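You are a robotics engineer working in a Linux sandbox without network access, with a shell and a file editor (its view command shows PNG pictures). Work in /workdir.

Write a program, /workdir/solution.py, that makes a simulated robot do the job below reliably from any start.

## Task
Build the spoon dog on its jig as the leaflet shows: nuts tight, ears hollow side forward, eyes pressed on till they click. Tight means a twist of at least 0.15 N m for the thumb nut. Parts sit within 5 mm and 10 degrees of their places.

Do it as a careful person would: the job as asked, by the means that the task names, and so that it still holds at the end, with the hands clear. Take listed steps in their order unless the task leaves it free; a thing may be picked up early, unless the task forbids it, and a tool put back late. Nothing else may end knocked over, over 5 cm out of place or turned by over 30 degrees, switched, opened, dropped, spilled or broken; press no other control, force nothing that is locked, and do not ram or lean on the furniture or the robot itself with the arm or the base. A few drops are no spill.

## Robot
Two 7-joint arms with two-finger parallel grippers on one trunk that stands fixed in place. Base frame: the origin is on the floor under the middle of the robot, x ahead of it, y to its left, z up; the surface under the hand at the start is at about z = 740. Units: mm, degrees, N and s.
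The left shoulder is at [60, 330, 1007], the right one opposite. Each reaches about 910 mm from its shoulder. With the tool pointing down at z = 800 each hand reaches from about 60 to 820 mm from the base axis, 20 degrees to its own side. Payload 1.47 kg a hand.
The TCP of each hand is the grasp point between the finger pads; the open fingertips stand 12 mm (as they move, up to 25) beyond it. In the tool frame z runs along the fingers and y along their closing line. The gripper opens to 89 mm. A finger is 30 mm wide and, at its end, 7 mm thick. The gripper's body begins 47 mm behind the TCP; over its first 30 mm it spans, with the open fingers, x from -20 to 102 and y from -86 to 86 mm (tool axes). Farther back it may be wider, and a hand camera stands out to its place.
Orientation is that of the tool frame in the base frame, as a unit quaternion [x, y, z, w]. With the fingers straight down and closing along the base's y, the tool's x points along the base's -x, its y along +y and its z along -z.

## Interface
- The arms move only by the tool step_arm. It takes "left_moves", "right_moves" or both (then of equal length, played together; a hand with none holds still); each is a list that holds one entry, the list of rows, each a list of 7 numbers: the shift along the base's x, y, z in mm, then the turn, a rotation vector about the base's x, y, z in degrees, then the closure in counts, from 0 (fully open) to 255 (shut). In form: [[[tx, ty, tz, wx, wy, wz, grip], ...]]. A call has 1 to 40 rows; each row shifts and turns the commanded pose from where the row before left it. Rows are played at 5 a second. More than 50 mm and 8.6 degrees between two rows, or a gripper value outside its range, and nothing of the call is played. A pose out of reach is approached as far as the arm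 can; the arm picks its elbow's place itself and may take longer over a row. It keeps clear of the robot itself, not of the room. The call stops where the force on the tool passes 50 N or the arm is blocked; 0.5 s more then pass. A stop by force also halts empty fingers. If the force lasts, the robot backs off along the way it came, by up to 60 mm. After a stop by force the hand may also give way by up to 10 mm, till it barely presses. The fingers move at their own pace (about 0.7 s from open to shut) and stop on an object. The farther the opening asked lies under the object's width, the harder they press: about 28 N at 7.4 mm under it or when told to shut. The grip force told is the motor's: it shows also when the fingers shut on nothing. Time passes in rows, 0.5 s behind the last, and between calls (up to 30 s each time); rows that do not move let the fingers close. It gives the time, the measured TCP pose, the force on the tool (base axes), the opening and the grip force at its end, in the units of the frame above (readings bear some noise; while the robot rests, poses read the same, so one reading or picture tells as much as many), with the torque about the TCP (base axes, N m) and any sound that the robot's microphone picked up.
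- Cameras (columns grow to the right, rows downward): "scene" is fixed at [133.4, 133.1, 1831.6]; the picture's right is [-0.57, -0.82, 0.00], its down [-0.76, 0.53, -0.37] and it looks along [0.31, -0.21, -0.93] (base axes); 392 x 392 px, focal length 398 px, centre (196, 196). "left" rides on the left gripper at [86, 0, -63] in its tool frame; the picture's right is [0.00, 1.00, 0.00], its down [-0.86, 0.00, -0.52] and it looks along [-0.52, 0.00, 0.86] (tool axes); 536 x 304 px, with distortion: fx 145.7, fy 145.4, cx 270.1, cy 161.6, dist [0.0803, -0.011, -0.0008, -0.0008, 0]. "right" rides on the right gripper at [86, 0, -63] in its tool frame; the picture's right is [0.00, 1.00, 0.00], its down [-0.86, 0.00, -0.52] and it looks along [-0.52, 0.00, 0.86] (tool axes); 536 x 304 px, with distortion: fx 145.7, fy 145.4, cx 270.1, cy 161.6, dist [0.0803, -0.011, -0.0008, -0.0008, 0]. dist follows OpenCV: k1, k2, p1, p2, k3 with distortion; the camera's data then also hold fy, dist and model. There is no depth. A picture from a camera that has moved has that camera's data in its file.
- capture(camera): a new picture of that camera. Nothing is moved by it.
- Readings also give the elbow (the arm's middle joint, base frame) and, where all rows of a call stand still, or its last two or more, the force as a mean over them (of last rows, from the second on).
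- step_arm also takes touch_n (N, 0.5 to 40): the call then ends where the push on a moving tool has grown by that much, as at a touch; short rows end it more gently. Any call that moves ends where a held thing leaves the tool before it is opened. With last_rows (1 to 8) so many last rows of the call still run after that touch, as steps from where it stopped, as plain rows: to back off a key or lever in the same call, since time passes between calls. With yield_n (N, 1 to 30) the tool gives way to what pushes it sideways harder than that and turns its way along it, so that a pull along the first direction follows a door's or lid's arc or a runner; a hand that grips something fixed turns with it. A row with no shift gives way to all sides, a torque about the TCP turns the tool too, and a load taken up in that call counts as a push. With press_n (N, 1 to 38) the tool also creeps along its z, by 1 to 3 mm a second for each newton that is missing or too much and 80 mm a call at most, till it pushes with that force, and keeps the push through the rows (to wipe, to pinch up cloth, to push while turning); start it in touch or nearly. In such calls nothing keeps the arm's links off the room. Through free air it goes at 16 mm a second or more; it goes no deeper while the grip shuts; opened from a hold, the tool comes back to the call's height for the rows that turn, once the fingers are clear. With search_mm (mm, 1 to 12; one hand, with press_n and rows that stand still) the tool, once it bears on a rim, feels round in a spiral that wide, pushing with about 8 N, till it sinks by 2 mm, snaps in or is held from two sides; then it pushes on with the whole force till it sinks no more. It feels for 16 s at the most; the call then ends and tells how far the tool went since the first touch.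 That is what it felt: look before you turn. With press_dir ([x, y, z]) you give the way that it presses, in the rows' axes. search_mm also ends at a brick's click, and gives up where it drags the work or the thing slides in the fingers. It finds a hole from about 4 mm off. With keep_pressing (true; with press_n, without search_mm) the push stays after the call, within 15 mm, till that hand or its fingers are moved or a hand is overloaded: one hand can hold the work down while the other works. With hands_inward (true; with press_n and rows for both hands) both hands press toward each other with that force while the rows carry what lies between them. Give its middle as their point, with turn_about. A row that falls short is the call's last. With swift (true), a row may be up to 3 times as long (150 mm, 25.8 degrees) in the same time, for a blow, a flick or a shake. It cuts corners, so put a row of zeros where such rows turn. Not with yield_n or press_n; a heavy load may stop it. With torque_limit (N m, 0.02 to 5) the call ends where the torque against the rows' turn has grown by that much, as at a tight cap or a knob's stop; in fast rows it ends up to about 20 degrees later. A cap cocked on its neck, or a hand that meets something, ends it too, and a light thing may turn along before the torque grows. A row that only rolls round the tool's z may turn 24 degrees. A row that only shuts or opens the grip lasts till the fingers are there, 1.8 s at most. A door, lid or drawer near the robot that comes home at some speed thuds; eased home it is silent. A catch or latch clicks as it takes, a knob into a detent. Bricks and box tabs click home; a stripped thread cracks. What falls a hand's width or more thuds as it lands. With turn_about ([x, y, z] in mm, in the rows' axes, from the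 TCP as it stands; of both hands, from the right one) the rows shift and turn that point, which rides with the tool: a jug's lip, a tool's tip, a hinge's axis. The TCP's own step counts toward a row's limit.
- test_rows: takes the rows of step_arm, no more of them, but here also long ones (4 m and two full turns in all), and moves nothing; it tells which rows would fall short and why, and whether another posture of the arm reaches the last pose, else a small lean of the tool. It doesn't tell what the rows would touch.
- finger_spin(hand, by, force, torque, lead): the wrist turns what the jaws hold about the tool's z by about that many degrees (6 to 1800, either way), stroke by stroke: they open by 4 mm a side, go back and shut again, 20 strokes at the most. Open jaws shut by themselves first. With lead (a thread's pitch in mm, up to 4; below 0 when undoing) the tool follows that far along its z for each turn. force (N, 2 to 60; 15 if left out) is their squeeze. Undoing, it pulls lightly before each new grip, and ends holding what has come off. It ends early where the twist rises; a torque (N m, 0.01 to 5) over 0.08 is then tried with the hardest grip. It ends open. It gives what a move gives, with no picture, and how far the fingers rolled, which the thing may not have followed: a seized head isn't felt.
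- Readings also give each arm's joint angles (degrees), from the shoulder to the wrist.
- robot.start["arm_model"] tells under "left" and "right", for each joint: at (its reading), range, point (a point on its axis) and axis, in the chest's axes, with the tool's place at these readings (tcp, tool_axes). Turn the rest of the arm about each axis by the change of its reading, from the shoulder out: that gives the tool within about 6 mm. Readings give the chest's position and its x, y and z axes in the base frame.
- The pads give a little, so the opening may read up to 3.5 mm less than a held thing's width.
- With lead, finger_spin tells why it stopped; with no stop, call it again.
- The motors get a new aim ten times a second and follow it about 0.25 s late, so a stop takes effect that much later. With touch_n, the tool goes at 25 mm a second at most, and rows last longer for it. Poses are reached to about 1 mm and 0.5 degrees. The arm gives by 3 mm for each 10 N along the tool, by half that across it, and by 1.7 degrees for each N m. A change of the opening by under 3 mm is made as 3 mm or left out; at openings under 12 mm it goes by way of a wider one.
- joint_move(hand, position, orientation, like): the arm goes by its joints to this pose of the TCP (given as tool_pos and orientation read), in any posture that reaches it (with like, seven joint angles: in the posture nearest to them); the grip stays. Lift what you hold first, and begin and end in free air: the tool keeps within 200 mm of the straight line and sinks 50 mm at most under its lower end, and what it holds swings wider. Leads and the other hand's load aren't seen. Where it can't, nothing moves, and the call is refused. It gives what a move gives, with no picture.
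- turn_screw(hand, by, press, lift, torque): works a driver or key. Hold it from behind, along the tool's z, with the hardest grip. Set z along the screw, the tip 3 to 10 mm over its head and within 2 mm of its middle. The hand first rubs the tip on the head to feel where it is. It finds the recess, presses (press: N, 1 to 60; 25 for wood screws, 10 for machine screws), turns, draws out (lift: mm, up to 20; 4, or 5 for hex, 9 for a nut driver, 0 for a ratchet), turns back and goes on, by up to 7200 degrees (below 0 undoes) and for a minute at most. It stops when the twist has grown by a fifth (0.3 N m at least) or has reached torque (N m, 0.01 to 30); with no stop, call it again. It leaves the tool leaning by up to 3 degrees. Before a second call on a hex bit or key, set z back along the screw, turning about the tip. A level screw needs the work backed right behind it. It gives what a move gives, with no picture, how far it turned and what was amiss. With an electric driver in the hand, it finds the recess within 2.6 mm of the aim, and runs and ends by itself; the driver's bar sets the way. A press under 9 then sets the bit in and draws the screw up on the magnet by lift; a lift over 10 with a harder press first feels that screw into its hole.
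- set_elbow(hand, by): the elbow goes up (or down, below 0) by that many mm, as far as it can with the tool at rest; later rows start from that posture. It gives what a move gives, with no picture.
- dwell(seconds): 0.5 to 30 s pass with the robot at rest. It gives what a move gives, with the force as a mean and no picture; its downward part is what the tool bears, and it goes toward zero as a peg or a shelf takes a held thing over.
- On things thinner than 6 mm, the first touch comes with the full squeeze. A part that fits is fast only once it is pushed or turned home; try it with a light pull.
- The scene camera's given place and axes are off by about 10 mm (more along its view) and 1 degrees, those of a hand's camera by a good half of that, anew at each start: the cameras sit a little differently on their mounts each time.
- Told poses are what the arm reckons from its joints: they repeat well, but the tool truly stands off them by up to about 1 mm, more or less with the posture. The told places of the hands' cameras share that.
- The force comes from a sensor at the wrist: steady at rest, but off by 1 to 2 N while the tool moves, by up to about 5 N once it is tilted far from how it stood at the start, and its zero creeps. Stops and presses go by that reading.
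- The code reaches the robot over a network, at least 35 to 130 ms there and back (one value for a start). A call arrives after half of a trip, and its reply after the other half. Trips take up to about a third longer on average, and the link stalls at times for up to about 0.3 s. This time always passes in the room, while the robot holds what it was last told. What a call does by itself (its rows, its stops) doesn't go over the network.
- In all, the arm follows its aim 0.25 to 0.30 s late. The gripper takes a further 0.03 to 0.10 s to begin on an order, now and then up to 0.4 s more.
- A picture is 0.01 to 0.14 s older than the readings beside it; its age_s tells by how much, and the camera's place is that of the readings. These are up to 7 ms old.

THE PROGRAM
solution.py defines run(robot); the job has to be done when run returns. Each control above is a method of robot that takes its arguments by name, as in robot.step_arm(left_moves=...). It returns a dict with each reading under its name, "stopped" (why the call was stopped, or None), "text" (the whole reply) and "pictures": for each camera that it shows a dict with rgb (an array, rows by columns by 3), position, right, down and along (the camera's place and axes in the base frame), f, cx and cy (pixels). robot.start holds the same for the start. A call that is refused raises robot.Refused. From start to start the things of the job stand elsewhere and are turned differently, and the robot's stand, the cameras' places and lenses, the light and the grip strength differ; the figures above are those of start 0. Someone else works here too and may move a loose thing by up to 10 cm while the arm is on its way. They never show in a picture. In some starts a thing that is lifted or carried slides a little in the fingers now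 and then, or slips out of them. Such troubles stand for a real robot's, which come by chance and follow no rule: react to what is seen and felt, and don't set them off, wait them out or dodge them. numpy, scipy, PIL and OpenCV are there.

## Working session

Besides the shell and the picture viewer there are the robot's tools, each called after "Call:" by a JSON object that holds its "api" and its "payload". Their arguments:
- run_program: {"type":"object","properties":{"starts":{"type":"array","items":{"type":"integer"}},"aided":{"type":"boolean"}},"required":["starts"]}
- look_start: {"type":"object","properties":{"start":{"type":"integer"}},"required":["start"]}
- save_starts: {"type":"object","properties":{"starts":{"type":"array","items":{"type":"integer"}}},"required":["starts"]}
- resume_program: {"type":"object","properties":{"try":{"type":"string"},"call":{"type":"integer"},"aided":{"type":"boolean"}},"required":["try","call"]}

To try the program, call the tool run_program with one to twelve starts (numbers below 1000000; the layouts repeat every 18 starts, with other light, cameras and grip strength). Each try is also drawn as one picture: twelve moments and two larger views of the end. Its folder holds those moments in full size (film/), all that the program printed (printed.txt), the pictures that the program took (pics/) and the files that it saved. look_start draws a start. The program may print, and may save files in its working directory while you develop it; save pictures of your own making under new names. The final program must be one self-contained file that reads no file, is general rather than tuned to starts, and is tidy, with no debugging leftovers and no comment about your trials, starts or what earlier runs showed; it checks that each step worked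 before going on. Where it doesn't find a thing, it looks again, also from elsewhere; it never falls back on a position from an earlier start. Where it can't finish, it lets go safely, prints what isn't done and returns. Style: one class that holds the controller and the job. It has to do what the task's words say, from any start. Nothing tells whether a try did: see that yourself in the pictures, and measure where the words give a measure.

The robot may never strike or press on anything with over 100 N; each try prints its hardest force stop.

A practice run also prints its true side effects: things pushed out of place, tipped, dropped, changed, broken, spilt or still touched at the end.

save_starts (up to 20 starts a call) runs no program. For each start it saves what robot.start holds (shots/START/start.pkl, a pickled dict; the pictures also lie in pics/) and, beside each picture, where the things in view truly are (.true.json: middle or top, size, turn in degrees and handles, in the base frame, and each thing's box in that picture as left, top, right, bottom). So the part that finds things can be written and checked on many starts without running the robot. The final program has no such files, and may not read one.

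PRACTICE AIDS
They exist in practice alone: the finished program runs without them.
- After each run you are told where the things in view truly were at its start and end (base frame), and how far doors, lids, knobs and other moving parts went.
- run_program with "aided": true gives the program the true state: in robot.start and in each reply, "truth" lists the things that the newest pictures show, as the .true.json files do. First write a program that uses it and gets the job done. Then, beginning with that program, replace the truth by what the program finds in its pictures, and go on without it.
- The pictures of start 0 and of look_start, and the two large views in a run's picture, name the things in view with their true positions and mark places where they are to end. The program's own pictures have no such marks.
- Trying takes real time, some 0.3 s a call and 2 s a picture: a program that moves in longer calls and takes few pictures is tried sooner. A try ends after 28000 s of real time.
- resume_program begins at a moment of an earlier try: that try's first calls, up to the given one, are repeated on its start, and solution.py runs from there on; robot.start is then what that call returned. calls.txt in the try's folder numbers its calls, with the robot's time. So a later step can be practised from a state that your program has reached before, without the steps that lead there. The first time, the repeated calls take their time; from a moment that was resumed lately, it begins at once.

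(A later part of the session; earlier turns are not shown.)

```bash
cd /workdir && cat src/h_robot.py
```

```text
# ---------------------------------------------------------------- the controller and the job

class Trouble(Exception):
    """A step didn't go as planned."""


class Blocked(Trouble):
    """A hand can't get where it is to go."""


class Lost(Trouble):
    """A thing isn't where it was thought to be."""

    def __init__(self, thing, message):
        super().__init__(message)
        self.thing = thing


def facing(place, yaw=0.0, lean=0.0):
    """A tool pose with the fingers down, leaning that far away from the camera's side."""
    return shift(place) @ turn(Z, yaw) @ turn(Y, 180 - lean)


SLANTS = ((-0.7, 0.5, 1), (-0.2, -0.8, 1), (0.3, 0.3, 1))  # three sides from which to look at a thing


def other(hand):
    return HANDS[hand == "left"]


def viewpoints(target, distance):
    """Tool poses whose cameras show a point from about that far, and how far each view is from the ideal."""
    attitudes = [(lean, 0) for lean in (0, -20, 20, -40, 40, -60, -80)] + list(itertools.product((25, 60), (90, -90)))
    tools = np.array([facing(target, yaw, lean) @ turn(Z, roll) for yaw in range(0, 360, 20) for lean, roll in attitudes])
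    tilts, farther = np.array(list(itertools.product((0, 14, 28), (1.0, 1.25, 1.6, 2.2)))).T
    backs = np.array([shift(-apply(MOUNT, turn(X, tilt)[:3, 2] * length)) for tilt, length in zip(tilts, distance * farther)])
    return (tools[:, None] @ backs).reshape(-1, 4, 4), np.tile((tilts / 30) ** 2 + 4 * (farther - 1), len(tools))


def from_side(wish, yaw=None):
    """A rating of views by how nearly they are from the wished direction, with the tool turned to that yaw."""
    def dislike(tools, sides):
        askew = 0 if yaw is None else angle(tools[:, :3, 0] * [1, 1, 0], facing((0, 0, 0), yaw)[:3, 0])
        return (angle(sides, wish) / 15) ** 2 + (askew / 40) ** 2
    return dislike


class SpoonDog:
    def __init__(self, robot):
        self.robot = robot
        self.readings = dict(robot.start)
        self.arms = {hand: make_arm(robot.start["arm_model"][hand], robot.start["chest position"]) for hand in HANDS}
        self.mounts = {hand: MOUNT.copy() for hand in HANDS}
        self.grip = {hand: 0.0 for hand in HANDS}
        self.held = {hand: None for hand in HANDS}
        self.things = []
        self.steps = leaflet_steps()
        self.jig = None
        self.sounds = []
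        self.doubted = []
        self.shunned = []
        self.searches = 0
        self.unexplored = TALLEST_PART

    # ------------------------------------------------------------ readings and single calls

    def tool(self, hand):
        rotation = Rotation.from_quat(self.readings[hand + "_orientation"]).as_matrix()
        return pose(rotation, self.readings[hand + "_tool_pos"])

    def joints(self, hand):
        return np.array(self.readings[hand + "_joint angles"], float)

    def gap(self, hand):
        return float(self.readings[hand + "_finger_gap"])

    def force(self, hand):
        return np.array(self.readings[hand + "_ft_force"], float)

    def call(self, control, **arguments):
        try:
            reply = getattr(self.robot, control)(**arguments)
        except self.robot.Refused as refusal:
            raise Trouble(f"{control} was refused: {refusal}") from refusal
        if "left_tool_pos" in reply or "right_tool_pos" in reply:
            self.readings.update(reply)
            for hand, thing in self.held.items():
                if thing:
                    thing.pose = self.tool(hand) @ thing.in_hand
        if reply.get("heard"):
            self.sounds.append(str(reply["heard"]))
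            self.note("heard", reply["heard"])
        return reply

    def play(self, hand, rows, **options):
        """Plays rows with one hand and tells why they were stopped, if they were."""
        for first in range(0, len(rows), 40):
            stopped = self.call("step_arm", **{hand + "_moves": [rows[first:first + 40]]}, **options)["stopped"]
            for holder, thing in self.held.items():
                if thing and ("left the tool" in (stopped or "") or self.gap(holder) < thing.gap - max(0.8, 0.3 * thing.gap)):
                    self.check_hold(holder)
            if stopped:
                return stopped
        return None

    def check_hold(self, hand):
        """Tells, once the fingers have come to rest, what has become of a thing that has moved between them."""
        thing = self.held[hand]
        self.call("step_arm", **{hand + "_moves": [self.still(hand, 2)]})
        thing.gap = self.gap(hand)
        if thing.gap < 0.8:
            self.held[hand] = None
            raise Lost(thing, f"the {thing.name} slipped out of the fingers")
        thing.misses += MOST_MISSES
        raise Trouble(f"the {thing.name} has slid in the fingers")

    def still(self, hand, count=1):
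        return [[0.0] * 6 + [self.grip[hand]]] * count

    def line(self, hand, *tools, stride=25.0, rest=1):
        """Moves the tool straight through the poses."""
        for way in (tools, tools[-1:]):
            stopped = self.play(hand, rows_along([self.tool(hand), *way], self.grip[hand], stride) + self.still(hand, rest))
            miss = inv(tools[-1]) @ self.tool(hand)
            if stopped or norm(miss[:3, 3]) > 25 or turned(miss) > 8:
                break
            if norm(miss[:3, 3]) < 2 + stride / 6 and turned(miss) < 3:
                return
        raise Blocked(f"the {hand} hand didn't get where it was sent: {stopped or 'it fell short'}")

    def set_gap(self, hand, gap):
        if self.grip[hand] != counts(gap):
            self.grip[hand] = counts(gap)
            self.play(hand, self.still(hand))

    def picture(self, hand):
        shot = self.call("capture", camera=hand)["pictures"][hand]
        picture = make_picture(shot, hand, round(self.gap(hand), 1), self.mounts)
        if self.held[hand]:
            picture.load = apply(self.held[hand].in_hand, self.held[hand].mesh.faces)
        return picture

    def feel(self, hand, target, force, stride=2.0, **options):
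        """Moves the tool slowly to a pose and tells whether it met something on the way."""
        rows = rows_along([self.tool(hand), target], self.grip[hand], stride) + self.still(hand)
        return bool(self.play(hand, rows, touch_n=force, **options))

    # ------------------------------------------------------------ keeping clear

    def above_floor(self, tools, points):
        """For each tool pose, how far points that ride with the tool stay from the floor and the wall."""
        heights = tools[:, 2, :3] @ points.T + tools[:, 2, 3:]
        least = heights.min(1) - TABLE - self.unexplored
        if self.jig:
            wall = self.jig.pose[0, 3] + TABLE_TOP[0][1]
            least = np.minimum(least, wall - (tools[:, 0, :3] @ points.T + tools[:, 0, 3:]).max(1))
        rows, columns = np.nonzero((heights < TABLE + 40) & (least > 0)[:, None])
        low = (tools[rows, :3, :3] @ points[columns, :, None])[..., 0] + tools[rows, :3, 3]
        np.minimum.at(least, rows, low[:, 2] - floor_under(low, self.things))
        return least

    def obstacles(self, hand, skip=None, with_other=True):
        """Points on all that a hand has to keep clear of."""
        points = [apply(thing.pose, thing.points) for thing in self.things + self.doubted
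                  if thing not in (skip, self.held[hand])]
        if with_other:
            points.append(apply(self.tool(other(hand)), hand_points(round(self.gap(other(hand))))))
        return np.concatenate(points + [TRUNK])

    def room(self, tools, gap, points):
        """For each tool pose, how far the hand stays from the floor, which it may graze, and from the points."""
        clear = self.above_floor(tools, hand_points(round(gap))) + 1.0
        free = clear > 0
        clear[free] = np.minimum(clear[free], hand_clearance(tools[free], gap, points))
        return clear

    def load_room(self, hand, tools, points):
        """For each tool pose, how far what the hand holds stays from the floor and from the points."""
        if not self.held[hand]:
            return np.full(len(tools), np.inf)
        load = apply(self.held[hand].in_hand, thinned(self.held[hand].points, 4.0))
        nearest = cKDTree(points).query(apply(tools, load), distance_upper_bound=30)[0].min(1)
        return np.minimum(nearest, self.above_floor(tools, load))

    def tool_room(self, hand, tools):
        """For each tool pose, how far the hand as it is, and what it holds, stay from all else."""
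        points = self.obstacles(hand)
        near = cKDTree(tools[:, :3, 3]).query(points, distance_upper_bound=300)[0]
        points = np.concatenate([points[near < 60], thinned(points[(near >= 60) & (near < 300)], 6.0), TRUNK[:1]])
        return np.minimum(self.room(tools, self.gap(hand), points), self.load_room(hand, tools, points))

    def arm_room(self, hand, joints, points):
        """For each posture, how far the arm's links stay from the table and the points."""
        middles, radii = link_balls(self.arms[hand], joints)
        distance = np.minimum(cKDTree(points).query(middles, distance_upper_bound=130)[0], middles[..., 2] - TABLE)
        return (distance - radii).min(1)

    def between_arms(self, hand, joints, their_joints):
        """For postures of both arms, how far the links of one stay from the links of the other."""
        middles, radii = link_balls(self.arms[hand], joints)
        theirs = link_balls(self.arms[other(hand)], their_joints)[0]
        return (norm(middles[:, :, None] - theirs[:, None]) - radii - radii[:, None]).min((1, 2))

    def link_room(self, hand, joints):
        """For each posture, how far the arm's links stay from all else, and its hand from the other arm's links."""
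        tools, theirs = forward(self.arms[hand], joints)[0], self.joints(other(hand))[None]
        middles, radii = link_balls(self.arms[other(hand)], theirs)
        to_hand = hand_distance(apply(inv(tools), middles[0]).reshape(-1, 3), self.gap(hand)).reshape(len(tools), -1)
        return np.min([self.arm_room(hand, joints, thinned(self.obstacles(hand)[:-len(TRUNK)], 10.0)),
                       self.between_arms(hand, joints, theirs), (to_hand - radii).min(1)], 0)

    def posture_cost(self, hand, tools, points):
        """How awkward each tool pose is for the arm; infinite out of reach or with a link at the points."""
        if not len(tools):
            return np.zeros(0), np.zeros((0, 7))
        joints, awkward = inverse(self.arms[hand], tools)
        return np.where(self.arm_room(hand, joints, points) > 0, awkward, np.inf), joints

    # ------------------------------------------------------------ longer moves

    def lifted(self, hand, joints, height):
        """A posture with the tool about that much higher, drawn in toward the shoulder."""
        if not height:
            return joints
        arm = self.arms[hand]
        tool = forward(arm, joints[None])[0]
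        inward = (arm.point[0] - tool[0, :3, 3]) * [1, 1, 0]
        tool[0, :3, 3] += height * (Z + unit(inward) * np.clip((norm(inward) - 450) / 300, 0, 0.7))
        result = inverse(arm, tool, joints, 10)[0][0]
        result[6] = joints[6]
        return result

    def detours(self, hand, start, goal):
        """Ways between two postures, each as the postures to pass: first straight or over the things, where an empty
        hand clears all that may stand on the table, then round them. A load may also keep low till it is near."""
        arm, chance = self.arms[hand], np.random.default_rng(len(self.shunned))
        ends = forward(arm, np.array([start, goal]))[0]
        span = (ends[1] - ends[0])[:3, 3] * [1, 1, 0]
        rises = [(0, 0), (0, 50), (50, 0), (50, 50), (50, 120), (120, 50), (120, 120), (200, 200), (280, 280)]
        if norm(span) > 130 and not self.held[hand]:
            lowest = [apply(T, hand_points(round(self.gap(hand))))[:, 2].min() for T in ends]
            rises.insert(0, np.maximum(0, TABLE + TALLEST_PART + 20 - np.array(lowest)))
        for back, (first, last) in itertools.product((0, 70), rises):
            out, before = inverse(arm, ends @ shift(0, 0, -back), np.array([start, goal]), 8)[0]
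            yield [start, out, self.lifted(hand, out, first), self.lifted(hand, before, last), before, goal]
        for short, side, rise in itertools.product((100, 190), (0, -90, 90), (8, 35)) if self.held[hand] else ():
            if norm(span) > short + 40:
                move = span - short * unit(span) + side * np.cross(Z, unit(span)) + rise * Z
                moves = np.outer([0.25, 0.5, 0.75, 1, 1], move) + np.outer([0.6, 0.4, 0.2, 0, 0], rise * Z)
                moves[-1, 2] = max(rise, (ends[1] - ends[0])[2, 3])
                passed, awkward = inverse(arm, np.array([shift(move) for move in moves]) @ ends[0], start, 14)
                if np.isfinite(awkward).all() and np.abs(np.diff([start, *passed], axis=0)).max() < 60:
                    yield [start, *passed, goal]
        for _ in range(60):
            backs = np.array([shift(0, 0, -length) for length in chance.uniform(0, 90, 2)])
            steps = chance.normal((-40, 0.25 * arm.point[0, 1], 50), 80, (2, 3)) * chance.uniform(0.3, 1.3, (2, 1))
            near = inverse(arm, ends @ backs, np.array([start, goal]), 8)[0]
            far, awkward = inverse(arm, np.array([shift(step) for step in steps]) @ ends @ backs, near, 12)
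            if np.isfinite(awkward).all() and np.abs(far - near).max() < 120:
                yield [start, near[0], far[0], far[1], near[1], goal]

    def path_through(self, hand, stops):
        """The postures and tool poses on the way through some postures, and how far the tool has come at each."""
        steps = [int((np.abs(b - a) * [3, 3, 2, 2, 1.3, 1.3, 0.8]).max() / 3) + 1 for a, b in zip(stops, stops[1:])]
        joints = np.vstack([np.linspace(a, b, count + 1) for a, b, count in zip(stops, stops[1:], steps)])
        tools = forward(self.arms[hand], joints)[0]
        along = np.concatenate([[0], np.cumsum(norm(np.diff(tools[:, :3, 3], axis=0)))])
        return Record(joints=joints, tools=tools, along=along,
                      height=(np.diff(along) * (tools[1:, 2, 3] - TABLE)).sum())

    def route(self, hand, goal):
        """The tool's poses along a clear path to a posture; with a load, along the lowest."""
        paths = (self.path_through(hand, stops) for stops in self.detours(hand, self.joints(hand), goal))
        if self.held[hand]:
            paths = itertools.chain(sorted(itertools.islice(paths, 30), key=lambda path: path.height), paths)
        best = (-np.inf, None)
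        for number, path in enumerate(paths):
            clear = np.minimum(self.tool_room(hand, path.tools), self.link_room(hand, path.joints) + 12)
            wanted = np.minimum(clear[0] + 0.15 * path.along, clear[-1] + 0.15 * (path.along[-1] - path.along))
            spare = (clear - wanted.clip(None, 20)).min()
            if spare > best[0] and (spare > -1.5 or clear.min() > min(4, clear[0] - 1, clear[-1] - 1)):
                best = (spare, path.tools)
            if best[0] > -1.5 - 0.25 * max(0, number - 24):
                break
        if number > 24 or self.held[hand]:
            self.note("route", hand, number, best[0], "" if best[1] is None else best[1][::len(best[1]) // 8 + 1, 2, 3].round() - TABLE)
        if best[1] is None:
            raise Blocked(f"no clear way for the {hand} hand")
        return best[1]

    def travel(self, hand, target, rest=1):
        """Takes the tool to a pose by a clear way, and the elbow up to where it was planned."""
        goal, awkward = inverse(self.arms[hand], target[None])
        if not np.isfinite(awkward[0]):
            raise Blocked(f"out of the {hand} hand's reach")
        tools = self.route(hand, goal[0])
        off_start, off_end = self.tool(hand)[:3, 3] - tools[0, :3, 3], target[:3, 3] - tools[-1, :3, 3]
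        tools[:, :3, 3] += np.linspace(off_start, off_end, len(tools))
        self.line(hand, *tools[1:-1], target, stride=24.0 if self.held[hand] else 42.0, rest=rest)
        planned, elbow = forward(self.arms[hand], np.array([goal[0], self.joints(hand)]))[1][:, 3]
        if norm(planned - elbow) > 60 and planned[2] - elbow[2] > 10:
            self.call("set_elbow", hand=hand, by=planned[2] - elbow[2])
            self.note("elbow", hand, planned - elbow, planned - forward(self.arms[hand], self.joints(hand)[None])[1][0, 3], (inv(target) @ self.tool(hand))[:3, 3])
            self.line(hand, target, rest=rest)

    def park(self, hand):
        """Takes a hand out of the other's way."""
        if np.abs(self.joints(hand) - REST_POSTURE)[:6].max() > 25:
            joints = np.append(REST_POSTURE[:6], self.joints(hand)[6].clip(-120, 120))
            self.travel(hand, forward(self.arms[hand], joints[None])[0][0], 0)

    # ------------------------------------------------------------ looking about

    def look_at(self, hand, target, distance, dislike, margin=20.0):
        """A picture of a point from about that far. `dislike` rates tool poses and the sides from which they look."""
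        tools, cost = viewpoints(target, distance)
        cost = cost + dislike(tools, unit((tools @ MOUNT)[:, :3, 3] - target))
        points, joints, tries = thinned(self.obstacles(hand, with_other=False), 8.0), np.zeros((len(tools), 7)), 0
        total = np.full(len(tools), np.inf)
        groups = np.array_split(np.argsort(cost), 24)
        for group, later in zip(groups, [cost[group[0]] for group in groups[1:]] + [np.inf]):
            group = group[self.tool_room(hand, tools[group]) >= margin]
            if len(group):
                awkward, joints[group] = self.posture_cost(hand, tools[group], points)
                way = (np.abs(joints[group] - self.joints(hand)) * [1, 1, 1, 1, 1, 1, 0.6]).max(1)
                tight = np.maximum(0, 45 - self.link_room(hand, joints[group]))
                total[group] = np.where(tight < 42, cost[group] + awkward + way / 60 + (tight / 20) ** 2, np.inf)
            while total.min() < later + 2 and tries < 4:
                best, tries = total.argmin(), tries + 1
                try:
                    self.travel(hand, tools[best], 2)
                    return self.picture(hand)
                except Blocked as trouble:
                    self.note("look_at", trouble)
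                    total[np.abs(joints - joints[best]).max(1) < 30] = np.inf
        raise Blocked(f"the {hand} hand can't look at {np.round(target)}")

    def find_the_jig(self):
        """Finds the jig and the leaflet from high above, and the cameras' rough places on the hands."""
        pictures = []
        for spots in ([(370, 40, -10), (440, 170, 10), (380, 320, 35)], [(520, 150, 60), (300, 100, 0)]):
            for hand, side in zip(HANDS, (1, -1)):
                self.park(other(hand))
                for x, y, yaw in spots:
                    self.travel(hand, facing((x, side * y + 50, 1070), side * yaw))
                    pictures.append(self.picture(hand))
                self.mounts[hand] = mount_by_fingers([picture for picture in pictures if picture.hand == hand])
            found = find_jig(pictures)
            if found is not None:
                self.jig = make_thing(JIG, found)
                self.things += [self.jig, make_thing(LEAFLET, find_leaflet(pictures, self.jig))]
                return pictures
        raise Trouble("the jig isn't to be seen")

    def calibrate_cameras(self, pictures):
        """Looks at the jig from several sides with each hand and fits the cameras' poses."""
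        for hand, side in zip(HANDS[::-1], (-1, 1)):
            self.park(other(hand))
            for wish, yaw, gap in (((-0.5, 0.6, 1), 50, OPEN), ((-0.7, -0.5, 1), 110, 50), ((0.1, -0.1, 1), 190, 20),
                                   ((0, 0.5, 1), 270, OPEN)):
                self.set_gap(hand, gap)
                dislike = from_side(np.multiply(wish, [1, side, 1]), side * yaw)
                pictures.append(self.look_at(hand, middle_of(self.jig) - 40 * Z, 235, dislike, 25.0))
        poses = []
        for hand in HANDS:
            own = [picture for picture in pictures if picture.hand == hand]
            jig = make_thing(JIG, self.jig.pose)
            fit(own[-4:], jig, np.array([6, 6, 4, 0.3, 0.3, 1.5]))
            score = calibrate(own, jig, np.array([4, 4, 1.5, 0.1, 0.1, 1]))
            self.note("calibration", hand, score, untwist(inv(MOUNT) @ self.mounts[hand]) * [1, 1, 1, 57.3, 57.3, 57.3], jig.pose[:3, 3], heading(jig.pose))
            if score < 0.3:
                raise Trouble(f"the {hand} camera's pictures don't fit the jig")
            poses.append(jig.pose)
        self.jig.pose = poses[0] @ twist(untwist(inv(poses[0]) @ poses[1]) / 2)

    def survey(self, spots, distance, wish):
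        """Pictures of the table from above each of the spots."""
        pictures = []
        for hand in sorted(HANDS, key=lambda hand: -np.abs(self.joints(hand) - REST_POSTURE)[:6].max()):
            shoulders = np.array([self.arms[each].point[0] for each in (hand, other(hand))])
            for spot in spots:
                if norm(shoulders - spot).argmin() == 0:
                    try:
                        self.park(other(hand))
                        pictures.append(self.look_at(hand, spot, distance, from_side(wish)))
                    except Blocked as trouble:
                        self.note("survey", trouble)
        return pictures

    def table_spots(self):
        offsets = [(-150, 380), (30, 380), (200, 360), (0, 190), (-160, 190), (-160, 0), (-160, -190), (0, -190),
                   (190, -270), (190, -400), (20, -380), (-150, -380)]
        return [self.jig.pose[:3, 3] + (x, y - 13, -12) for x, y in offsets]

    def find(self, kind):
        return next((thing for thing in self.things if thing.kind is kind), None)

    def missing(self):
        """The kinds of the parts that the job needs and whose places aren't known."""
        kinds = [step.kind for step in self.steps]
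        for thing in self.things:
            if thing.kind in kinds:
                kinds.remove(thing.kind)
        return kinds

    def gone(self, pictures, thing):
        """Whether a loose thing is missing from pictures that should show it."""
        close = [picture for picture in nearest_pictures(pictures, thing, 4)
                 if norm(camera(picture)[:3, 3] - middle_of(thing)) < 400]
        seen, others = make_thing(thing.kind, thing.pose), [each for each in self.things if each is not thing]
        score = fit(close, seen, np.array([1.5, 1.5, 0.5, 0.2, 0.2, 1.0]), others)
        if len(close) > 1 and seen.marks > 12 and score < min(0.33, 0.55 * thing.score):
            self.note("absent", thing.name, score, thing.score)
        return len(close) > 1 and seen.marks > 12 and score < min(0.33, 0.55 * thing.score)

    def follow_board(self, pictures, kind):
        """Finds a board anew. If it has been moved, what lay on it is forgotten."""
        old = self.find(kind)
        new = find_board(pictures, kind, self.jig, [thing for thing in self.things if thing.slab and thing is not old])
        if new and old:
            score = fit(nearest_pictures(pictures, old, 5), make_thing(kind, old.pose), np.full(6, 0.3), search=False)
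            self.note("board", kind.name, apart(kind, old.pose, new.pose), new.score, score)
            if apart(kind, old.pose, new.pose) < 3 or new.score < 1.15 * score:
                return
            self.things = [thing for thing in self.things if self.holder(thing) or not on_slab(middle_of(thing), old)]
        self.things += filter(None, [new])

    def take_stock(self, pictures, least):
        """Finds in the pictures the boards and parts whose places aren't known. Returns the doubtful finds."""
        for kind in (SPOON_BOARD, FITTINGS_BOARD):
            self.follow_board(pictures, kind)
        self.things = [thing for thing in self.things
                       if not thing.grips or thing.placed or self.holder(thing) or not self.gone(pictures, thing)]
        for board, kind, place, leans in RACKS:
            if kind in self.missing() and self.find(board):
                fits = [make_thing(kind, self.find(board).pose @ place @ turn(Y, lean)) for lean in leans]
                if all(norm(middle_of(fits[0]) - middle_of(each)) > 15 for each in self.things if each.kind is kind):
                    close, doubt = nearest_pictures(pictures, fits[0], 4), np.array([1.3, 1.3, 0.5, 1.5, 1.5, 1.5])
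                    for thing in fits:
                        thing.score, thing.racked = fit(close, thing, doubt, self.things), True
                    self.things += [thing for thing in [max(fits, key=lambda thing: thing.score)] if thing.score > 0.33]
        (x0, x1), (y0, y1) = TABLE_TOP
        doubtful = []
        for black, height in ((False, TALLEST_PART + 4), (True, 35)):
            kinds = [kind for kind in self.missing() if (kind.colour == BLACK) == black]
            if kinds:
                corner = self.jig.pose[:3, 3] * [1, 1, 0] + TABLE * Z
                found, others = find_parts(pictures, self.jig, self.things, kinds, corner + (x0 - 8, y0 - 8, -2),
                                           corner + (x1, y1 + 8, height), least)
                self.things += found
                doubtful += others
                self.note("found", [(thing.name, round(thing.score, 2), middle_of(thing).round()) for thing in found])
        return [thing for thing in doubtful if thing.kind in self.missing()]

    def views_of(self, thing, distance=130):
        return [picture for wish in SLANTS for picture in self.survey([middle_of(thing)], distance, wish)]

    def look_closely(self, thing):
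        """Takes a thing's pose anew from close by, whichever way up it lies."""
        pictures = self.views_of(thing)
        if pictures:
            seen = reconsidered(pictures, self.jig, thing, [each for each in self.things if each is not thing])
            self.note("closely", thing.name, thing.score, seen.score, middle_of(seen), "up", seen.pose[2, :3], "moved", apart(thing.kind, thing.pose, seen.pose))
            thing.pose, thing.score = seen.pose, seen.score

    def search(self, kinds, pictures=(), near=None):
        """Looks for what is missing till these kinds are found: near a place if one is given, then all over the
        table, then closer."""
        pictures, doubtful = list(pictures), []
        above = Z + 0.3 * (self.searches > 0) * turn(Z, 110 * self.searches)[:3, 0] - 0.15 * X
        self.searches += 1
        for stage in range(near is None, 4):
            if stage == 0:
                corners = ((-70, -70), (60, -60), (60, 60), (-70, 70))
                pictures += self.survey([near * [1, 1, 0] + (x, y, TABLE) for x, y in corners], 230, above)
            elif stage == 1:
                self.unexplored = TALLEST_PART
                pictures += self.survey(self.table_spots(), 260, above)
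            else:
                for wish in SLANTS:
                    pictures += self.survey([middle_of(thing) for thing in doubtful[:3]], 130, wish)
            doubtful = self.take_stock(pictures, 0.4 if stage < 3 else 0.27)
            self.unexplored = 45.0 * bool(set(kinds) & set(self.missing()))
            if not self.unexplored:
                return
        self.unexplored = 0.0

    def note(self, *words):
        pass
```

```bash
cd /workdir && cat src/j_job.py
```

```text
    # ------------------------------------------------------------ taking and leaving things

    def side_views(self, hand, base, away):
        """Two tool poses beside the given one that show what is before the fingers from different sides."""
        offsets = np.array(list(itertools.product((-50, -25, 0), (-45, -25, 0, 25, 45), (0, 25, 55))), float)
        moves = offsets @ np.array([base[:3, 0], base[:3, 1], away])
        tools = np.array([shift(move * share) @ base for move in moves for share in (0.25, 0.5, 0.75, 1)] + [base])
        clear = self.tool_room(hand, tools)
        joints, awkward = inverse(self.arms[hand], np.concatenate([tools[3::4], [base]]))
        fine = (clear[:-1].reshape(-1, 4).min(1) > min(12, clear[-1] - 2)) & np.isfinite(awkward[:-1])
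        fine &= np.abs(joints[:-1] - joints[-1]).max(1) < 60
        if not fine.any():
            return base, base
        return [tools[3::4][np.where(fine, offsets @ [-0.6, side, -0.4], -np.inf).argmax()] for side in (1, -1)]

    def come_up_to(self, hand, target, away, short):
        """Brings the tool to that many mm short of a pose, by way of places that show it from different sides.
        Returns the pictures from these places."""
        near, base = shift(away * short) @ target, shift(away * (short + 25)) @ target
        if np.isinf(inverse(self.arms[hand], base[None])[1][0]):
            base = near
        first, second = self.side_views(hand, base, away)
        self.travel(hand, first, 2)
        pictures = [self.picture(hand)]
        for way in ((base, second), (base, near)):
            self.line(hand, *way, stride=20.0, rest=2)
            pictures.append(self.picture(hand))
        return pictures

    def beside(self, thing):
        """All else that may hide a thing from a camera, the fingers that hold something included."""
        fingers = [make_thing(make_kind("fingers", finger_mesh(self.gap(hand)), 9.0), self.tool(hand))
                   for hand in HANDS if self.held[hand]]
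        return [each for each in self.things if each is not thing] + fingers

    def locate(self, pictures, thing, T):
        """The pose, near the given one, that a loose or held thing has in close pictures."""
        seen = make_thing(thing.kind, T)
        level = stands(seen) and not self.holder(thing)
        doubt = np.array([2.5, 2.5, 1.5, *((0.4, 0.4, 2.5) if level else (3, 3, 4))])
        if len(thing.likes) > 1 and not level:
            doubt[3:] = 8
        score = fit(pictures, seen, doubt, self.beside(thing), rounds=4)
        self.note("locate", thing.name, score, "was", thing.score, untwist(inv(T) @ seen.pose) * [1, 1, 1, 57.3, 57.3, 57.3])
        if score < min(0.33, 0.6 * thing.score):
            raise Lost(thing, f"the {thing.name} isn't where it was")
        if len(thing.likes) > 1:
            return shift(middle_of(seen)) @ pose(Rotation.align_vectors(seen.pose[:3, 2], T[:3, 2])[0].as_matrix() @ T[:3, :3]) @ shift(-thing.middle)
        return seen.pose

    def take(self, thing, way, T):
        """Closes a hand on a thing that has about that pose."""
        hand, giver, tip = way.hand, self.holder(thing), finger_tip(way.width)
        self.set_gap(hand, opening(way.width))
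        points = apply(inv(way.tool), thing.points)
        depth = tip - points[(np.abs(points[:, 0]) < 20) & (np.abs(points[:, 1]) < way.width / 2 + 12), 2].min()
        short = min(depth, 40) + 10
        T = self.locate(self.come_up_to(hand, T @ way.tool, -(T @ way.tool)[:3, 2], short), thing, T)
        target = over_floor(T @ way.tool, way.width, self.things) if way.low else T @ way.tool
        if not giver:
            thing.pose = T
            if self.room(target[None], opening(way.width), around(self.obstacles(hand, thing), target[:3, 3]))[0] < -0.7:
                raise Trouble(f"no room for the fingers at the {thing.name}")
        self.line(hand, target @ shift(0, 0, 5 - short), stride=5.0)
        met = self.feel(hand, target @ shift(0, 0, 2.5), 3.0, 1.5) if way.low else self.feel(hand, target, 5.0, 4.0)
        off = (inv(target) @ self.tool(hand))[:3, 3]
        self.note("at grasp", thing.name, off, met)
        if off[2] < -2.5:
            self.line(hand, self.tool(hand) @ shift(0, 0, -short))
            raise Lost(thing, f"the fingers met something at the {thing.name}")
        self.set_gap(hand, 0.0)
        self.note("closed", self.gap(hand), "for", way.width, self.readings[hand + "_ft_force"])
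        least = way.width - 4.5 if len(thing.likes) > 1 else 0.8
        if not least < self.gap(hand) < way.width + 2.5:
            self.let_go(hand, short, way.width)
            raise Lost(thing, f"the fingers didn't close on the {thing.name}")
        in_hand = inv(self.tool(hand)) @ T
        thing.in_hand = shift(0, -apply(in_hand, way.centre)[1], 0) @ in_hand
        width = thing.width if giver else None
        thing.width, thing.centre, thing.gap, thing.misses = way.width, way.centre, self.gap(hand), 0
        self.held[hand], thing.pose, thing.down = thing, self.tool(hand) @ thing.in_hand, -self.tool(hand)[2, :3]
        if giver:
            self.let_go(giver, 50, width)

    def let_go(self, hand, distance, width):
        """Opens the fingers and draws them back."""
        self.held[hand] = None
        self.set_gap(hand, opening(width))
        backs = [self.tool(hand) @ shift(0, 0, -length) for length in (distance, distance / 2, 12)]
        reached = np.isfinite(inverse(self.arms[hand], np.array(backs), self.joints(hand))[1])
        self.line(hand, backs[reached.argmax() if reached.any() else -1], stride=8.0)

    def lift(self, hand):
        """Raises what a hand has just taken, slantwise if something is over it."""
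        ways = [Z] + [unit(turn(Z, yaw)[:3, 0] + rise * Z) for rise in (1.2, 0.4) for yaw in range(0, 360, 45)]
        tools = np.array([shift(way * length) @ self.tool(hand) for way in ways for length in (8, 13, 18, 24, 30, 37, 45)])
        clear = self.tool_room(hand, tools).reshape(len(ways), -1).min(1).clip(None, 8)
        best = 0 if clear[0] > min(2, clear.max() - 1.5) else clear.argmax()
        self.note("lift", best, clear[0], clear.max())
        self.line(hand, shift(ways[best] * (18 if clear[0] > 6 else 45)) @ self.tool(hand), stride=6.0)

    def watch(self, hand):
        """The other hand's pictures of what a hand holds, from sides square to its own camera's."""
        thing, pictures = self.held[hand], []
        points = apply(thing.in_hand, thinned(thing.points, thing.radius))
        sides_seen = [unit((self.tool(hand) @ MOUNT)[:3, 3] - middle_of(thing))]

        def dislike(tools, sides):
            eyes = (inv(self.tool(hand)) @ tools @ MOUNT)[:, None, None, :3, 3]
            sights = points[:, None] + unit(eyes - points[:, None]) * np.array([[5], [12], [22], [35], [55], [80], [110]])
            screened = hand_distance(sights.reshape(-1, 3), self.gap(hand)).reshape(sights.shape[:3]).min(2) < 0
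            return 6 * screened.mean(1) + 5 * ((sides @ np.transpose(sides_seen)) ** 2).sum(1)

        self.set_gap(other(hand), 60.0)
        for _ in range(2):
            try:
                pictures.append(self.look_at(other(hand), middle_of(thing), 115 + 0.6 * thing.radius, dislike))
                sides_seen.append(unit(camera(pictures[-1])[:3, 3] - middle_of(thing)))
                self.note("watch", sides_seen[-1] * 10, norm(camera(pictures[-1])[:3, 3] - middle_of(thing)), "own", sides_seen[0] * 10)
            except Blocked as trouble:
                self.note("watch", trouble)
        self.park(other(hand))
        return pictures

    def measure_hold(self, hand, own, watched):
        """Fits the pose that a thing has in the hand, where it may have slid, to that hand's own pictures and the
        other hand's; returns how far it was off."""
        thing, tool = self.held[hand], self.tool(hand)
        pictures = [Record(**{**vars(picture), "told": tool, "load": picture.load[:0]}) for picture in own] + watched
        axes, others = tool @ shift(apply(thing.in_hand, thing.centre)), self.beside(thing)

        def refit(T, doubt=(0.8, 0.5, 0.8, 1.5, 2, 1.5)):
            guess = make_thing(thing.kind, T)
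            guess.score = fit(pictures, guess, np.array(doubt), others, axes, rounds=4)
            return guess

        seen = refit(thing.pose)
        scores = [seen.score]
        for drop, swing in sorted(itertools.product((0, 7, 14, 21), (0, -10, 10, -20, 20, -30, 30)), key=norm):
            slide = shift(drop * thing.down) @ turn(Y, np.degrees(swing / max(thing.radius, 40)))
            guess = refit(axes @ slide @ inv(axes) @ thing.pose, (1.5, 0.6, 3, 2.5, 7, 4))
            scores.append(guess.score)
            if guess.score > 1.1 * seen.score:
                seen = refit(guess.pose)
            if seen.score > 0.5 or not watched:
                break
        change = apart(thing.kind, seen.pose, thing.pose)
        self.note("in hand", thing.name, scores[:6], len(scores), seen.score, seen.marks,
                  apply(inv(tool) @ seen.pose, thing.centre) - apply(thing.in_hand, thing.centre), untwist(inv(tool) @ seen.pose @ inv(thing.in_hand))[3:] * 57.3)
        if seen.score < 0.3:
            thing.misses += 1
            raise Trouble(f"the {thing.name} can't be made out in the fingers")
        thing.pose, thing.in_hand = seen.pose, inv(tool) @ seen.pose
        thing.misses += 0.4 * (change > 3)
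        return change

    def set_aside(self, hand, goal):
        """Sets what a hand holds down on the table, from a little above."""
        thing = self.held[hand]
        target = goal @ inv(thing.in_hand)
        self.line(hand, shift(0, 0, 12) @ target, stride=6.0)
        self.feel(hand, shift(0, 0, -4) @ target, 3.0, 1.5)
        self.note("set down", thing.name, (inv(goal) @ thing.pose)[:3, 3])
        self.let_go(hand, 40, thing.width)
        if not (stands(thing) and thing.pose[2, 2] > 0):
            self.look_closely(thing)

    def put_down(self, hand):
        """Feels what a hand holds down onto the table, however it may sit in the fingers."""
        thing = self.held[hand]
        self.park(other(hand))
        turns = np.array([facing((0, 0, 0), 0, lean) @ turn(Z, roll) for lean in (0, 25, 50)
                          for roll in range(0, 360, 90 if lean else 360)])
        riding = np.concatenate([apply(thing.in_hand, thing.points), hand_points(round(self.gap(hand)))])
        turns[:, 2, 3] = 30 - apply(turns, riding)[..., 2].min(1)
        points = thinned(self.obstacles(hand, with_other=False), 8.0)
        for goals in self.places_aside(thing, turns @ thing.in_hand):
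            tools = goals @ inv(thing.in_hand)
            cost = self.posture_cost(hand, tools, points)[0] + apply(goals, thing.middle[None])[:, 0, 2] / 6
            cost[np.minimum(self.tool_room(hand, tools), self.tool_room(hand, shift(0, 0, -22) @ tools) + 5) < 10] = np.inf
            if np.isfinite(cost).any():
                self.travel(hand, tools[cost.argmin()])
                self.feel(hand, shift(0, 0, -60) @ self.tool(hand), 3.0, 3.0)
                return self.let_go(hand, 60, thing.width + 15)
        raise Trouble(f"no room to put the {thing.name} down")

    def carry_out(self, way):
        """Does the next move of a plan: takes its thing, sets it down or passes it on."""
        hand, thing = way.hand, way.thing
        self.note("way", thing.name, hand, way.then, way.cost, "width", way.width, "tip", apply(way.tool, finger_tip(way.width) * Z),
                  "z", way.tool[:3, 2], "leans", [round(angle((T @ way.tool)[:3, 2], -Z)) for T in way.poses])
        self.park(other(hand))
        if not self.held[hand]:
            self.take(thing, way, way.poses[0])
            thing.misses = MOST_MISSES * (way.then == "put down")
            return self.lift(hand)
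        self.travel(hand, (way.meeting if way.then == "pass" else shift(0, 0, 30) @ way.poses[-1]) @ inv(thing.in_hand), 2)
        if self.measure_hold(hand, [self.picture(hand)], self.watch(hand)) > 3:
            return
        if way.then == "pass":
            self.take(thing, way.taker, thing.pose)
        else:
            self.set_aside(hand, way.poses[-1])

    # ------------------------------------------------------------ mounting

    def align(self, pictures, support):
        """Fits the pose that a support has for the hand that took the pictures, and carries the dog along."""
        before, turns = support.pose, [1.0, 1.0, 3.0]
        if support.kind is not SKULL:
            support.pose = pose(self.jig.pose[:3, :3], middle_of(support)) @ shift(-support.middle)
            turns = [0.03, 0.03, 0.1]
        score = fit(pictures, support, np.array([1.8, 1.8, 1.2, *turns]),
                    [each for each in self.things if each not in self.held.values()], rounds=4)
        change = shift(middle_of(support) - apply(before, support.middle))
        self.note("align", support.name, score, support.marks, untwist(inv(before) @ support.pose) * [1, 1, 1, 57.3, 57.3, 57.3])
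        if score < 0.22:
            support.pose = before
            raise Trouble(f"the {support.name} isn't as it should be")
        for thing in self.things:
            if thing is not support and support.kind is not SKULL and (thing.placed or thing is self.jig):
                thing.pose = change @ thing.pose

    def agree_on(self, pictures, support):
        """Shifts pictures so that they show a support where it is known to be."""
        for picture in pictures:
            seen = make_thing(support.kind, support.pose)
            score = fit([picture], seen, np.array([1.2, 1.2, 1.2, 0.02, 0.02, 0.02]), self.beside(support))
            self.note("  agree", score, seen.marks, middle_of(support) - middle_of(seen))
            if score > 0.25:
                picture.told = shift(middle_of(support) - middle_of(seen)) @ picture.told
        return pictures

    def press(self, hand, force, rows=9, aside=(0, 0)):
        """Pushes down with that force, aslant by as much as the arm gives outward under it, and moves aside."""
        outward = unit((self.tool(hand)[:3, 3] - self.arms[hand].point[0]) * [1, 1, 0])
        self.play(hand, [[*np.divide(aside, 3), 0, 0, 0, 0, self.grip[hand]]] * 3 + self.still(hand, rows - 3),
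                  press_n=force, press_dir=unit(-Z - 0.26 * outward).tolist())

    def off_seat(self, hand, goal):
        return self.held[hand].pose[:3, 3] - goal[:3, 3]

    def peck(self, hand, step, goal, spot):
        """Lowers the held part over a spot near its seat till it touches or is well in. Tells where it then is."""
        off = self.off_seat(hand, goal)
        rise = max(step.entry + 3.5 - off[2], 4.0 * (off[2] < step.entry + 1.5))
        moves = [(0, 0, rise / 2), (0, 0, rise / 2), (*(spot - off[:2]), 0), (0, 0, 0)]
        self.play(hand, [[*move, 0, 0, 0, self.grip[hand]] for move in moves])
        self.feel(hand, shift(0, 0, step.inside - 4.5 - self.off_seat(hand, goal)[2]) @ self.tool(hand), 3.0, 1.0)
< truncated lines 251-263 >
...if tries[-1][2] < inside:
                self.note("  in after", len(tries), step.name, tries[-1])
                return True
        return False

    def lower(self, hand, step, goal):
        """Lowers a part that has gone in onto its seat, working it free where it catches. Tells if it got there."""
        for force in (3, 4, 6, 8, 4, 6, 8):
            before = self.off_seat(hand, goal)[2]
            met = self.feel(hand, shift(0, 0, -before - 3.5) @ self.tool(hand), force, 2.0 if before > 8 else 1.0)
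            short = self.off_seat(hand, goal)[2]
            self.note("  down", self.off_seat(hand, goal), met, self.readings[hand + "_ft_force"])
            if not met or short < 1.5 or short < 2.8 and before - short < 0.4:
                break
            if force == 8:
                self.play(hand, self.still(hand, 3), press_n=7, search_mm=2, press_dir=[0, 0, -1])
                self.note("  search", self.off_seat(hand, goal))
                self.press(hand, 1, 6)
        return abs(self.off_seat(hand, goal)[2]) < 2.8

    def insert(self, hand, step, goal):
        """Puts the held part on its seat, or as far as it goes by hand, from just over it."""
        over = shift(0, 0, step.entry + 14) @ goal @ inv(self.held[hand].in_hand)
        try:
            self.line(hand, over, shift(0, 0, -10) @ over, stride=2.5)
            if not (self.find_way_in(hand, step, goal) and (step.finish != "rest" or self.lower(hand, step, goal))):
                raise Trouble(f"the {step.name} stays {self.off_seat(hand, goal)[2]:.1f} mm off its seat")
        except Trouble:
            self.line(hand, shift(0, 0, over[2, 3] - self.tool(hand)[2, 3]) @ self.tool(hand), stride=5.0)
            raise

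    def tighten(self, hand):
        """Spins a nut down its stud and tells whether it got tight."""
        for _ in range(5):
            reply = self.call("finger_spin", hand=hand, by=1800, force=20, torque=NUT_TORQUE, lead=PITCH)
            self.grip[hand] = counts(self.gap(hand))
            self.note("spin", reply.get("fingers rolled"), self.tool(hand)[:3, 3])
            if "torque asked for" in (reply["stopped"] or ""):
                return True
        return False

    def tighten_again(self, nut):
        """Goes back to a nut on its stud, spins it on and tells whether it got tight."""
        ways = [way for hand in HANDS for way in self.cheapest(hand, nut, False, nut.pose @ nut.likes, True)]
        if not ways:
            return False
        way = min(ways, key=lambda way: way.cost)
        target = way.poses[0] @ way.tool
        self.park(other(way.hand))
        self.set_gap(way.hand, opening(way.width))
        pictures = self.come_up_to(way.hand, target, Z, 30)
        fits = [make_thing(NUT, shift(0, 0, rise) @ nut.pose) for rise in (0, 4, 8)]
        seen = max(fits, key=lambda each: fit(pictures, each, np.array([2, 2, 2, 0.5, 0.5, 1]), self.beside(nut)))
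        self.feel(way.hand, shift(middle_of(seen) - middle_of(nut)) @ target, 5.0, 3.0)
        self.set_gap(way.hand, 0.0)
        tight = self.tighten(way.hand)
        self.let_go(way.hand, 35, way.width)
        return tight

    def press_till_click(self, hand, forces):
        """Presses ever harder, and gives way to the sideways force, which would cock an eye on its pin."""
        start, zero, given = self.tool(hand)[2, 3], self.force(hand), np.zeros(2)
        for force in forces:
            if not self.clicked() and start - self.tool(hand)[2, 3] < 3:
                aside = 0.7 * (self.force(hand) - zero)[:2].clip(-4, 4)
                self.press(hand, force, aside=aside)
                given += aside
                self.note("press", force, self.tool(hand)[2, 3] - start, self.force(hand) - zero)
        self.press(hand, 5, 12, -given)
        self.note("eased", self.tool(hand)[2, 3] - start, self.readings[hand + "_ft_force"])

    def press_from_above(self, eye):
        """Presses an eye that sits on its pin home with the shut fingers' tips."""
        top = middle_of(eye) + (eye.middle[2] + finger_tip(0)) * Z
        tools, choices = np.array([facing(top, yaw) for yaw in range(0, 360, 15)]), []
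        for hand in HANDS:
            points = self.obstacles(hand, eye, with_other=False)
            awkward = self.posture_cost(hand, shift(0, 0, 25) @ tools, thinned(points, 12.0))[0]
            awkward -= self.room(tools, 0, around(points, top)).clip(None, 3)
            choices.append((awkward.min(), hand, tools[awkward.argmin()]))
        _, hand, target = min(choices, key=lambda choice: choice[0])
        self.park(other(hand))
        self.set_gap(hand, 0.0)
        self.travel(hand, shift(0, 0, 25) @ target)
        self.line(hand, shift(0, 0, 8) @ target, stride=5.0)
        if self.feel(hand, shift(0, 0, -3) @ target, 3.0, 1.0):
            self.note("tips", self.tool(hand)[:3, 3] - target[:3, 3])
            self.press_till_click(hand, (15, 22, 28, 33, 38, 38))
        self.line(hand, shift(0, 0, 30) @ target, stride=6.0)
        self.set_gap(hand, 20.0)

    def clicked(self):
        """Whether an eye was heard to click on, and not to pop off since."""
        heard = " ".join(self.sounds)
        return max(heard.rfind("snap"), heard.rfind("click")) > heard.rfind("pop")

    def mount(self, step, way):
        """Puts the part that a hand holds in its place, lets go and checks the result. Tells if it did: a part
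        that has moved much in the fingers needs a new plan."""
        hand, thing, support = way.hand, way.thing, self.find(step.support)
        self.park(other(hand))
        like = inv(support.pose @ step.seat) @ way.poses[-1]
        pictures = self.come_up_to(hand, way.poses[-1] @ inv(thing.in_hand), Z, step.entry + 20)
        self.align(pictures, support)
        change = self.measure_hold(hand, pictures, self.agree_on(self.watch(hand), support))
        self.sounds, goal = [], support.pose @ step.seat @ like
        if len(thing.likes) > 1:
            goal = goal @ turn(Z, heading(inv(goal) @ thing.pose) * goal[2, 2])
        if change > 8 or change > 2.5 and not self.cheapest(hand, thing, goals=goal[None], screwed=step.finish == "screw"):
            return False
        self.insert(hand, step, goal)
        if step.finish == "click":
            self.press_till_click(hand, (12, 18, 23, 28))
        self.held[hand], thing.placed, step.thing = None, True, thing
        step.fast = self.tighten(hand) if step.finish == "screw" else step.finish == "rest" or self.clicked()
        thing.pose = support.pose @ step.seat
        self.let_go(hand, 35, thing.width)
        base, pictures = self.tool(hand), []
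        for view in self.side_views(hand, base, Z):
            self.line(hand, base, view, rest=2)
            pictures.append(self.picture(hand))
        self.check(step, pictures)
        return True

    def shown_in_place(self, step, pictures):
        """How well the pictures bear out that a step's part is on its seat."""
        seen, others = make_thing(step.kind, step.thing.pose), [each for each in self.things if each is not step.thing]
        pivot = shift(seen.pose[:3, 3] + Z * (POST_TOP + 10) * (step.seat[2, 3] < 0))
        score = fit(pictures, seen, np.array([1.0, 1.0, 2.0, 2.5, 2.5, 2.5]), others, pivot, rounds=4)
        self.note("inspect", step.name, score, seen.marks, middle_of(seen) - middle_of(step.thing), untwist(inv(step.thing.pose) @ seen.pose)[3:] * 57.3)
        return score

    def check(self, step, pictures):
        """Makes sure that a step's part is in its place and fast. One that isn't to be seen there is looked for;
        if it is nowhere else, it is taken to be hidden in its place."""
        thing = step.thing
        if self.shown_in_place(step, pictures) < 0.42 and self.shown_in_place(step, self.views_of(thing)) < 0.42:
            self.things.remove(thing)
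            self.doubted.append(thing)
            try:
                self.recover(thing)
            finally:
                self.doubted.remove(thing)
                if thing.kind in self.missing():
                    self.things.append(thing)
            if thing not in self.things:
                step.thing = None
                raise Trouble(f"the {step.name} has come off")
            print(f"The {step.name} can't be made out in its place.")
        if step.finish == "click" and not step.fast:
            self.press_from_above(thing)
            step.fast = self.clicked()
        if step.finish == "screw" and not step.fast:
            step.fast = self.tighten_again(thing)
        if not step.fast:
            if step.finish == "click":
                thing.pose, thing.placed, step.thing = shift(0, 0, 1.2) @ thing.pose, False, None
            raise Trouble(f"the {step.name} isn't fast")

    # ------------------------------------------------------------ the job

    def way_aside(self, thing):
        for rests in (usual_rests(thing), thing.rests):
            ways = list(itertools.islice(self.ways_aside(thing, rests), 3))
            if ways:
                return min(ways, key=lambda way: way.cost)
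        raise Trouble(f"no way to set the {thing.name} aside")

    def way_to_clear(self, step):
        """The next move in setting aside what a hand holds to no purpose, or what lies where the dog is to stand."""
        things = [thing for thing in self.held.values() if thing and thing.kind is not step.kind]
        if not any(self.held.values()) and step in self.steps[:5]:
            things = [thing for thing in self.loose(NUT) + self.loose(EYE) if on_slab(middle_of(thing), self.jig, -4)]
        for thing in things:
            with contextlib.suppress(Trouble):
                return self.way_aside(thing)
        return None

    def loose(self, kind):
        return [thing for thing in self.things if thing.kind is kind and not thing.placed]

    def recover(self, thing):
        """Looks for a thing that has gone from its place, and closely at all that turns up."""
        known = list(self.things)
        self.search([thing.kind], near=middle_of(thing))
        for found in [each for each in self.things if each not in known and each.grips and not each.racked]:
            self.look_closely(found)

    def fell_in_place(self, step, thing):
        """Whether a part that was lost over its seat has come down on it."""
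        seat = make_thing(step.kind, self.find(step.support).pose @ step.seat)
        if thing.kind is not step.kind or norm((middle_of(seat) - middle_of(thing))[:2]) > 35:
            return False
        pictures, fits = self.views_of(seat), []
        for rise in (0, step.entry / 2, step.entry):
            fits.append(make_thing(step.kind, shift(0, 0, rise) @ seat.pose))
            fits[-1].score = fit(pictures, fits[-1], np.array([1.5, 1.5, 2, 4, 4, 6]), self.things, rounds=4)
        seen = max(fits, key=lambda each: each.score)
        self.note("fell in place?", [(each.score, apart(step.kind, each.pose, seat.pose)) for each in fits])
        if seen.score < 0.45 or (seen.pose - seat.pose)[2, 3] < -2.5:
            return False
        self.things.append(seen)
        if apart(step.kind, seen.pose, seat.pose) < (step.entry if step.finish == "screw" else 3):
            seen.pose, seen.placed, step.thing, step.fast = seat.pose, True, seen, step.finish == "rest"
        return True

    def next_way(self, step):
        """The next move toward a step's end."""
        for hand, thing in self.held.items():
            if thing and thing.misses >= MOST_MISSES:
                self.put_down(hand)
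                raise Lost(thing, f"the {thing.name} was put down")
        if not self.loose(step.kind):
            self.recover(make_thing(step.kind, self.jig.pose))
        things = [thing for thing in self.loose(step.kind) if self.holder(thing)] or self.loose(step.kind)
        if not things:
            raise Trouble(f"no {step.kind.name} is to be seen")
        return self.way_to_clear(step) or self.plan(sorted(things, key=lambda thing: -thing.pose[2, 2]), step)

    def do(self, step):
        """Does one step of the leaflet, with new tries after mishaps."""
        mishaps, lost = [], None
        for _ in range(60):
            way = None
            try:
                if lost:
                    thing, lost = lost, None
                    if not self.fell_in_place(step, thing):
                        self.recover(thing)
                if step.thing:
                    return self.check(step, [])
                way = self.next_way(step)
                if way.then != "mount" or not self.holder(way.thing):
                    self.carry_out(way)
                elif self.mount(step, way):
                    return
            except Trouble as trouble:
                self.note("TROUBLE", trouble)
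                mishaps.append(str(trouble))
                if isinstance(trouble, Lost) and not self.holder(trouble.thing):
                    lost = trouble.thing
                    self.things.remove(lost)
                for thing in filter(None, self.held.values()):
                    thing.misses += 1 if way else MOST_MISSES
                if way and ("slipped" not in mishaps[-1] or mishaps.count(mishaps[-1]) > 1):
                    self.shunned.append(way)
                if len(mishaps) > 16 or not way and mishaps.count(mishaps[-1]) > 2:
                    break
        raise Trouble(f"the {step.name} can't be mounted: {mishaps[-1] if mishaps else 'too many moves'}")

    def prepare(self):
        pictures = self.find_the_jig()
        self.calibrate_cameras(pictures)
        self.search(self.missing(), pictures[6:])

    def last_look(self):
        """Checks once more the parts that no nut holds, and mounts again those that have come off."""
        for kinds in ((TAIL,), (EYE, EAR)):
            steps = [step for step in self.steps if step.kind in kinds]
            pictures = self.views_of(steps[0].thing, 150)
            for step in steps:
                if self.shown_in_place(step, pictures) < 0.42:
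                    self.do(step)

    def withdraw(self):
        """Sets down what a hand still holds and takes both hands away from the work."""
        for hand in sorted(HANDS, key=lambda hand: not self.held[hand]):
            try:
                if self.held[hand]:
                    self.put_down(hand)
                self.park(hand)
            except Trouble as trouble:
                print(f"The {hand} hand stays where it is: {trouble}.")

    def build(self):
        try:
            self.prepare()
            for step in self.steps:
                self.do(step)
            self.last_look()
        except Trouble as trouble:
            print(f"Stopped: {trouble}.")
        finally:
            self.withdraw()
        left = [step.name for step in self.steps if not (step.thing and step.fast)]
        print("Not done: " + ", ".join(left) + "." if left else "The spoon dog is built.")
```

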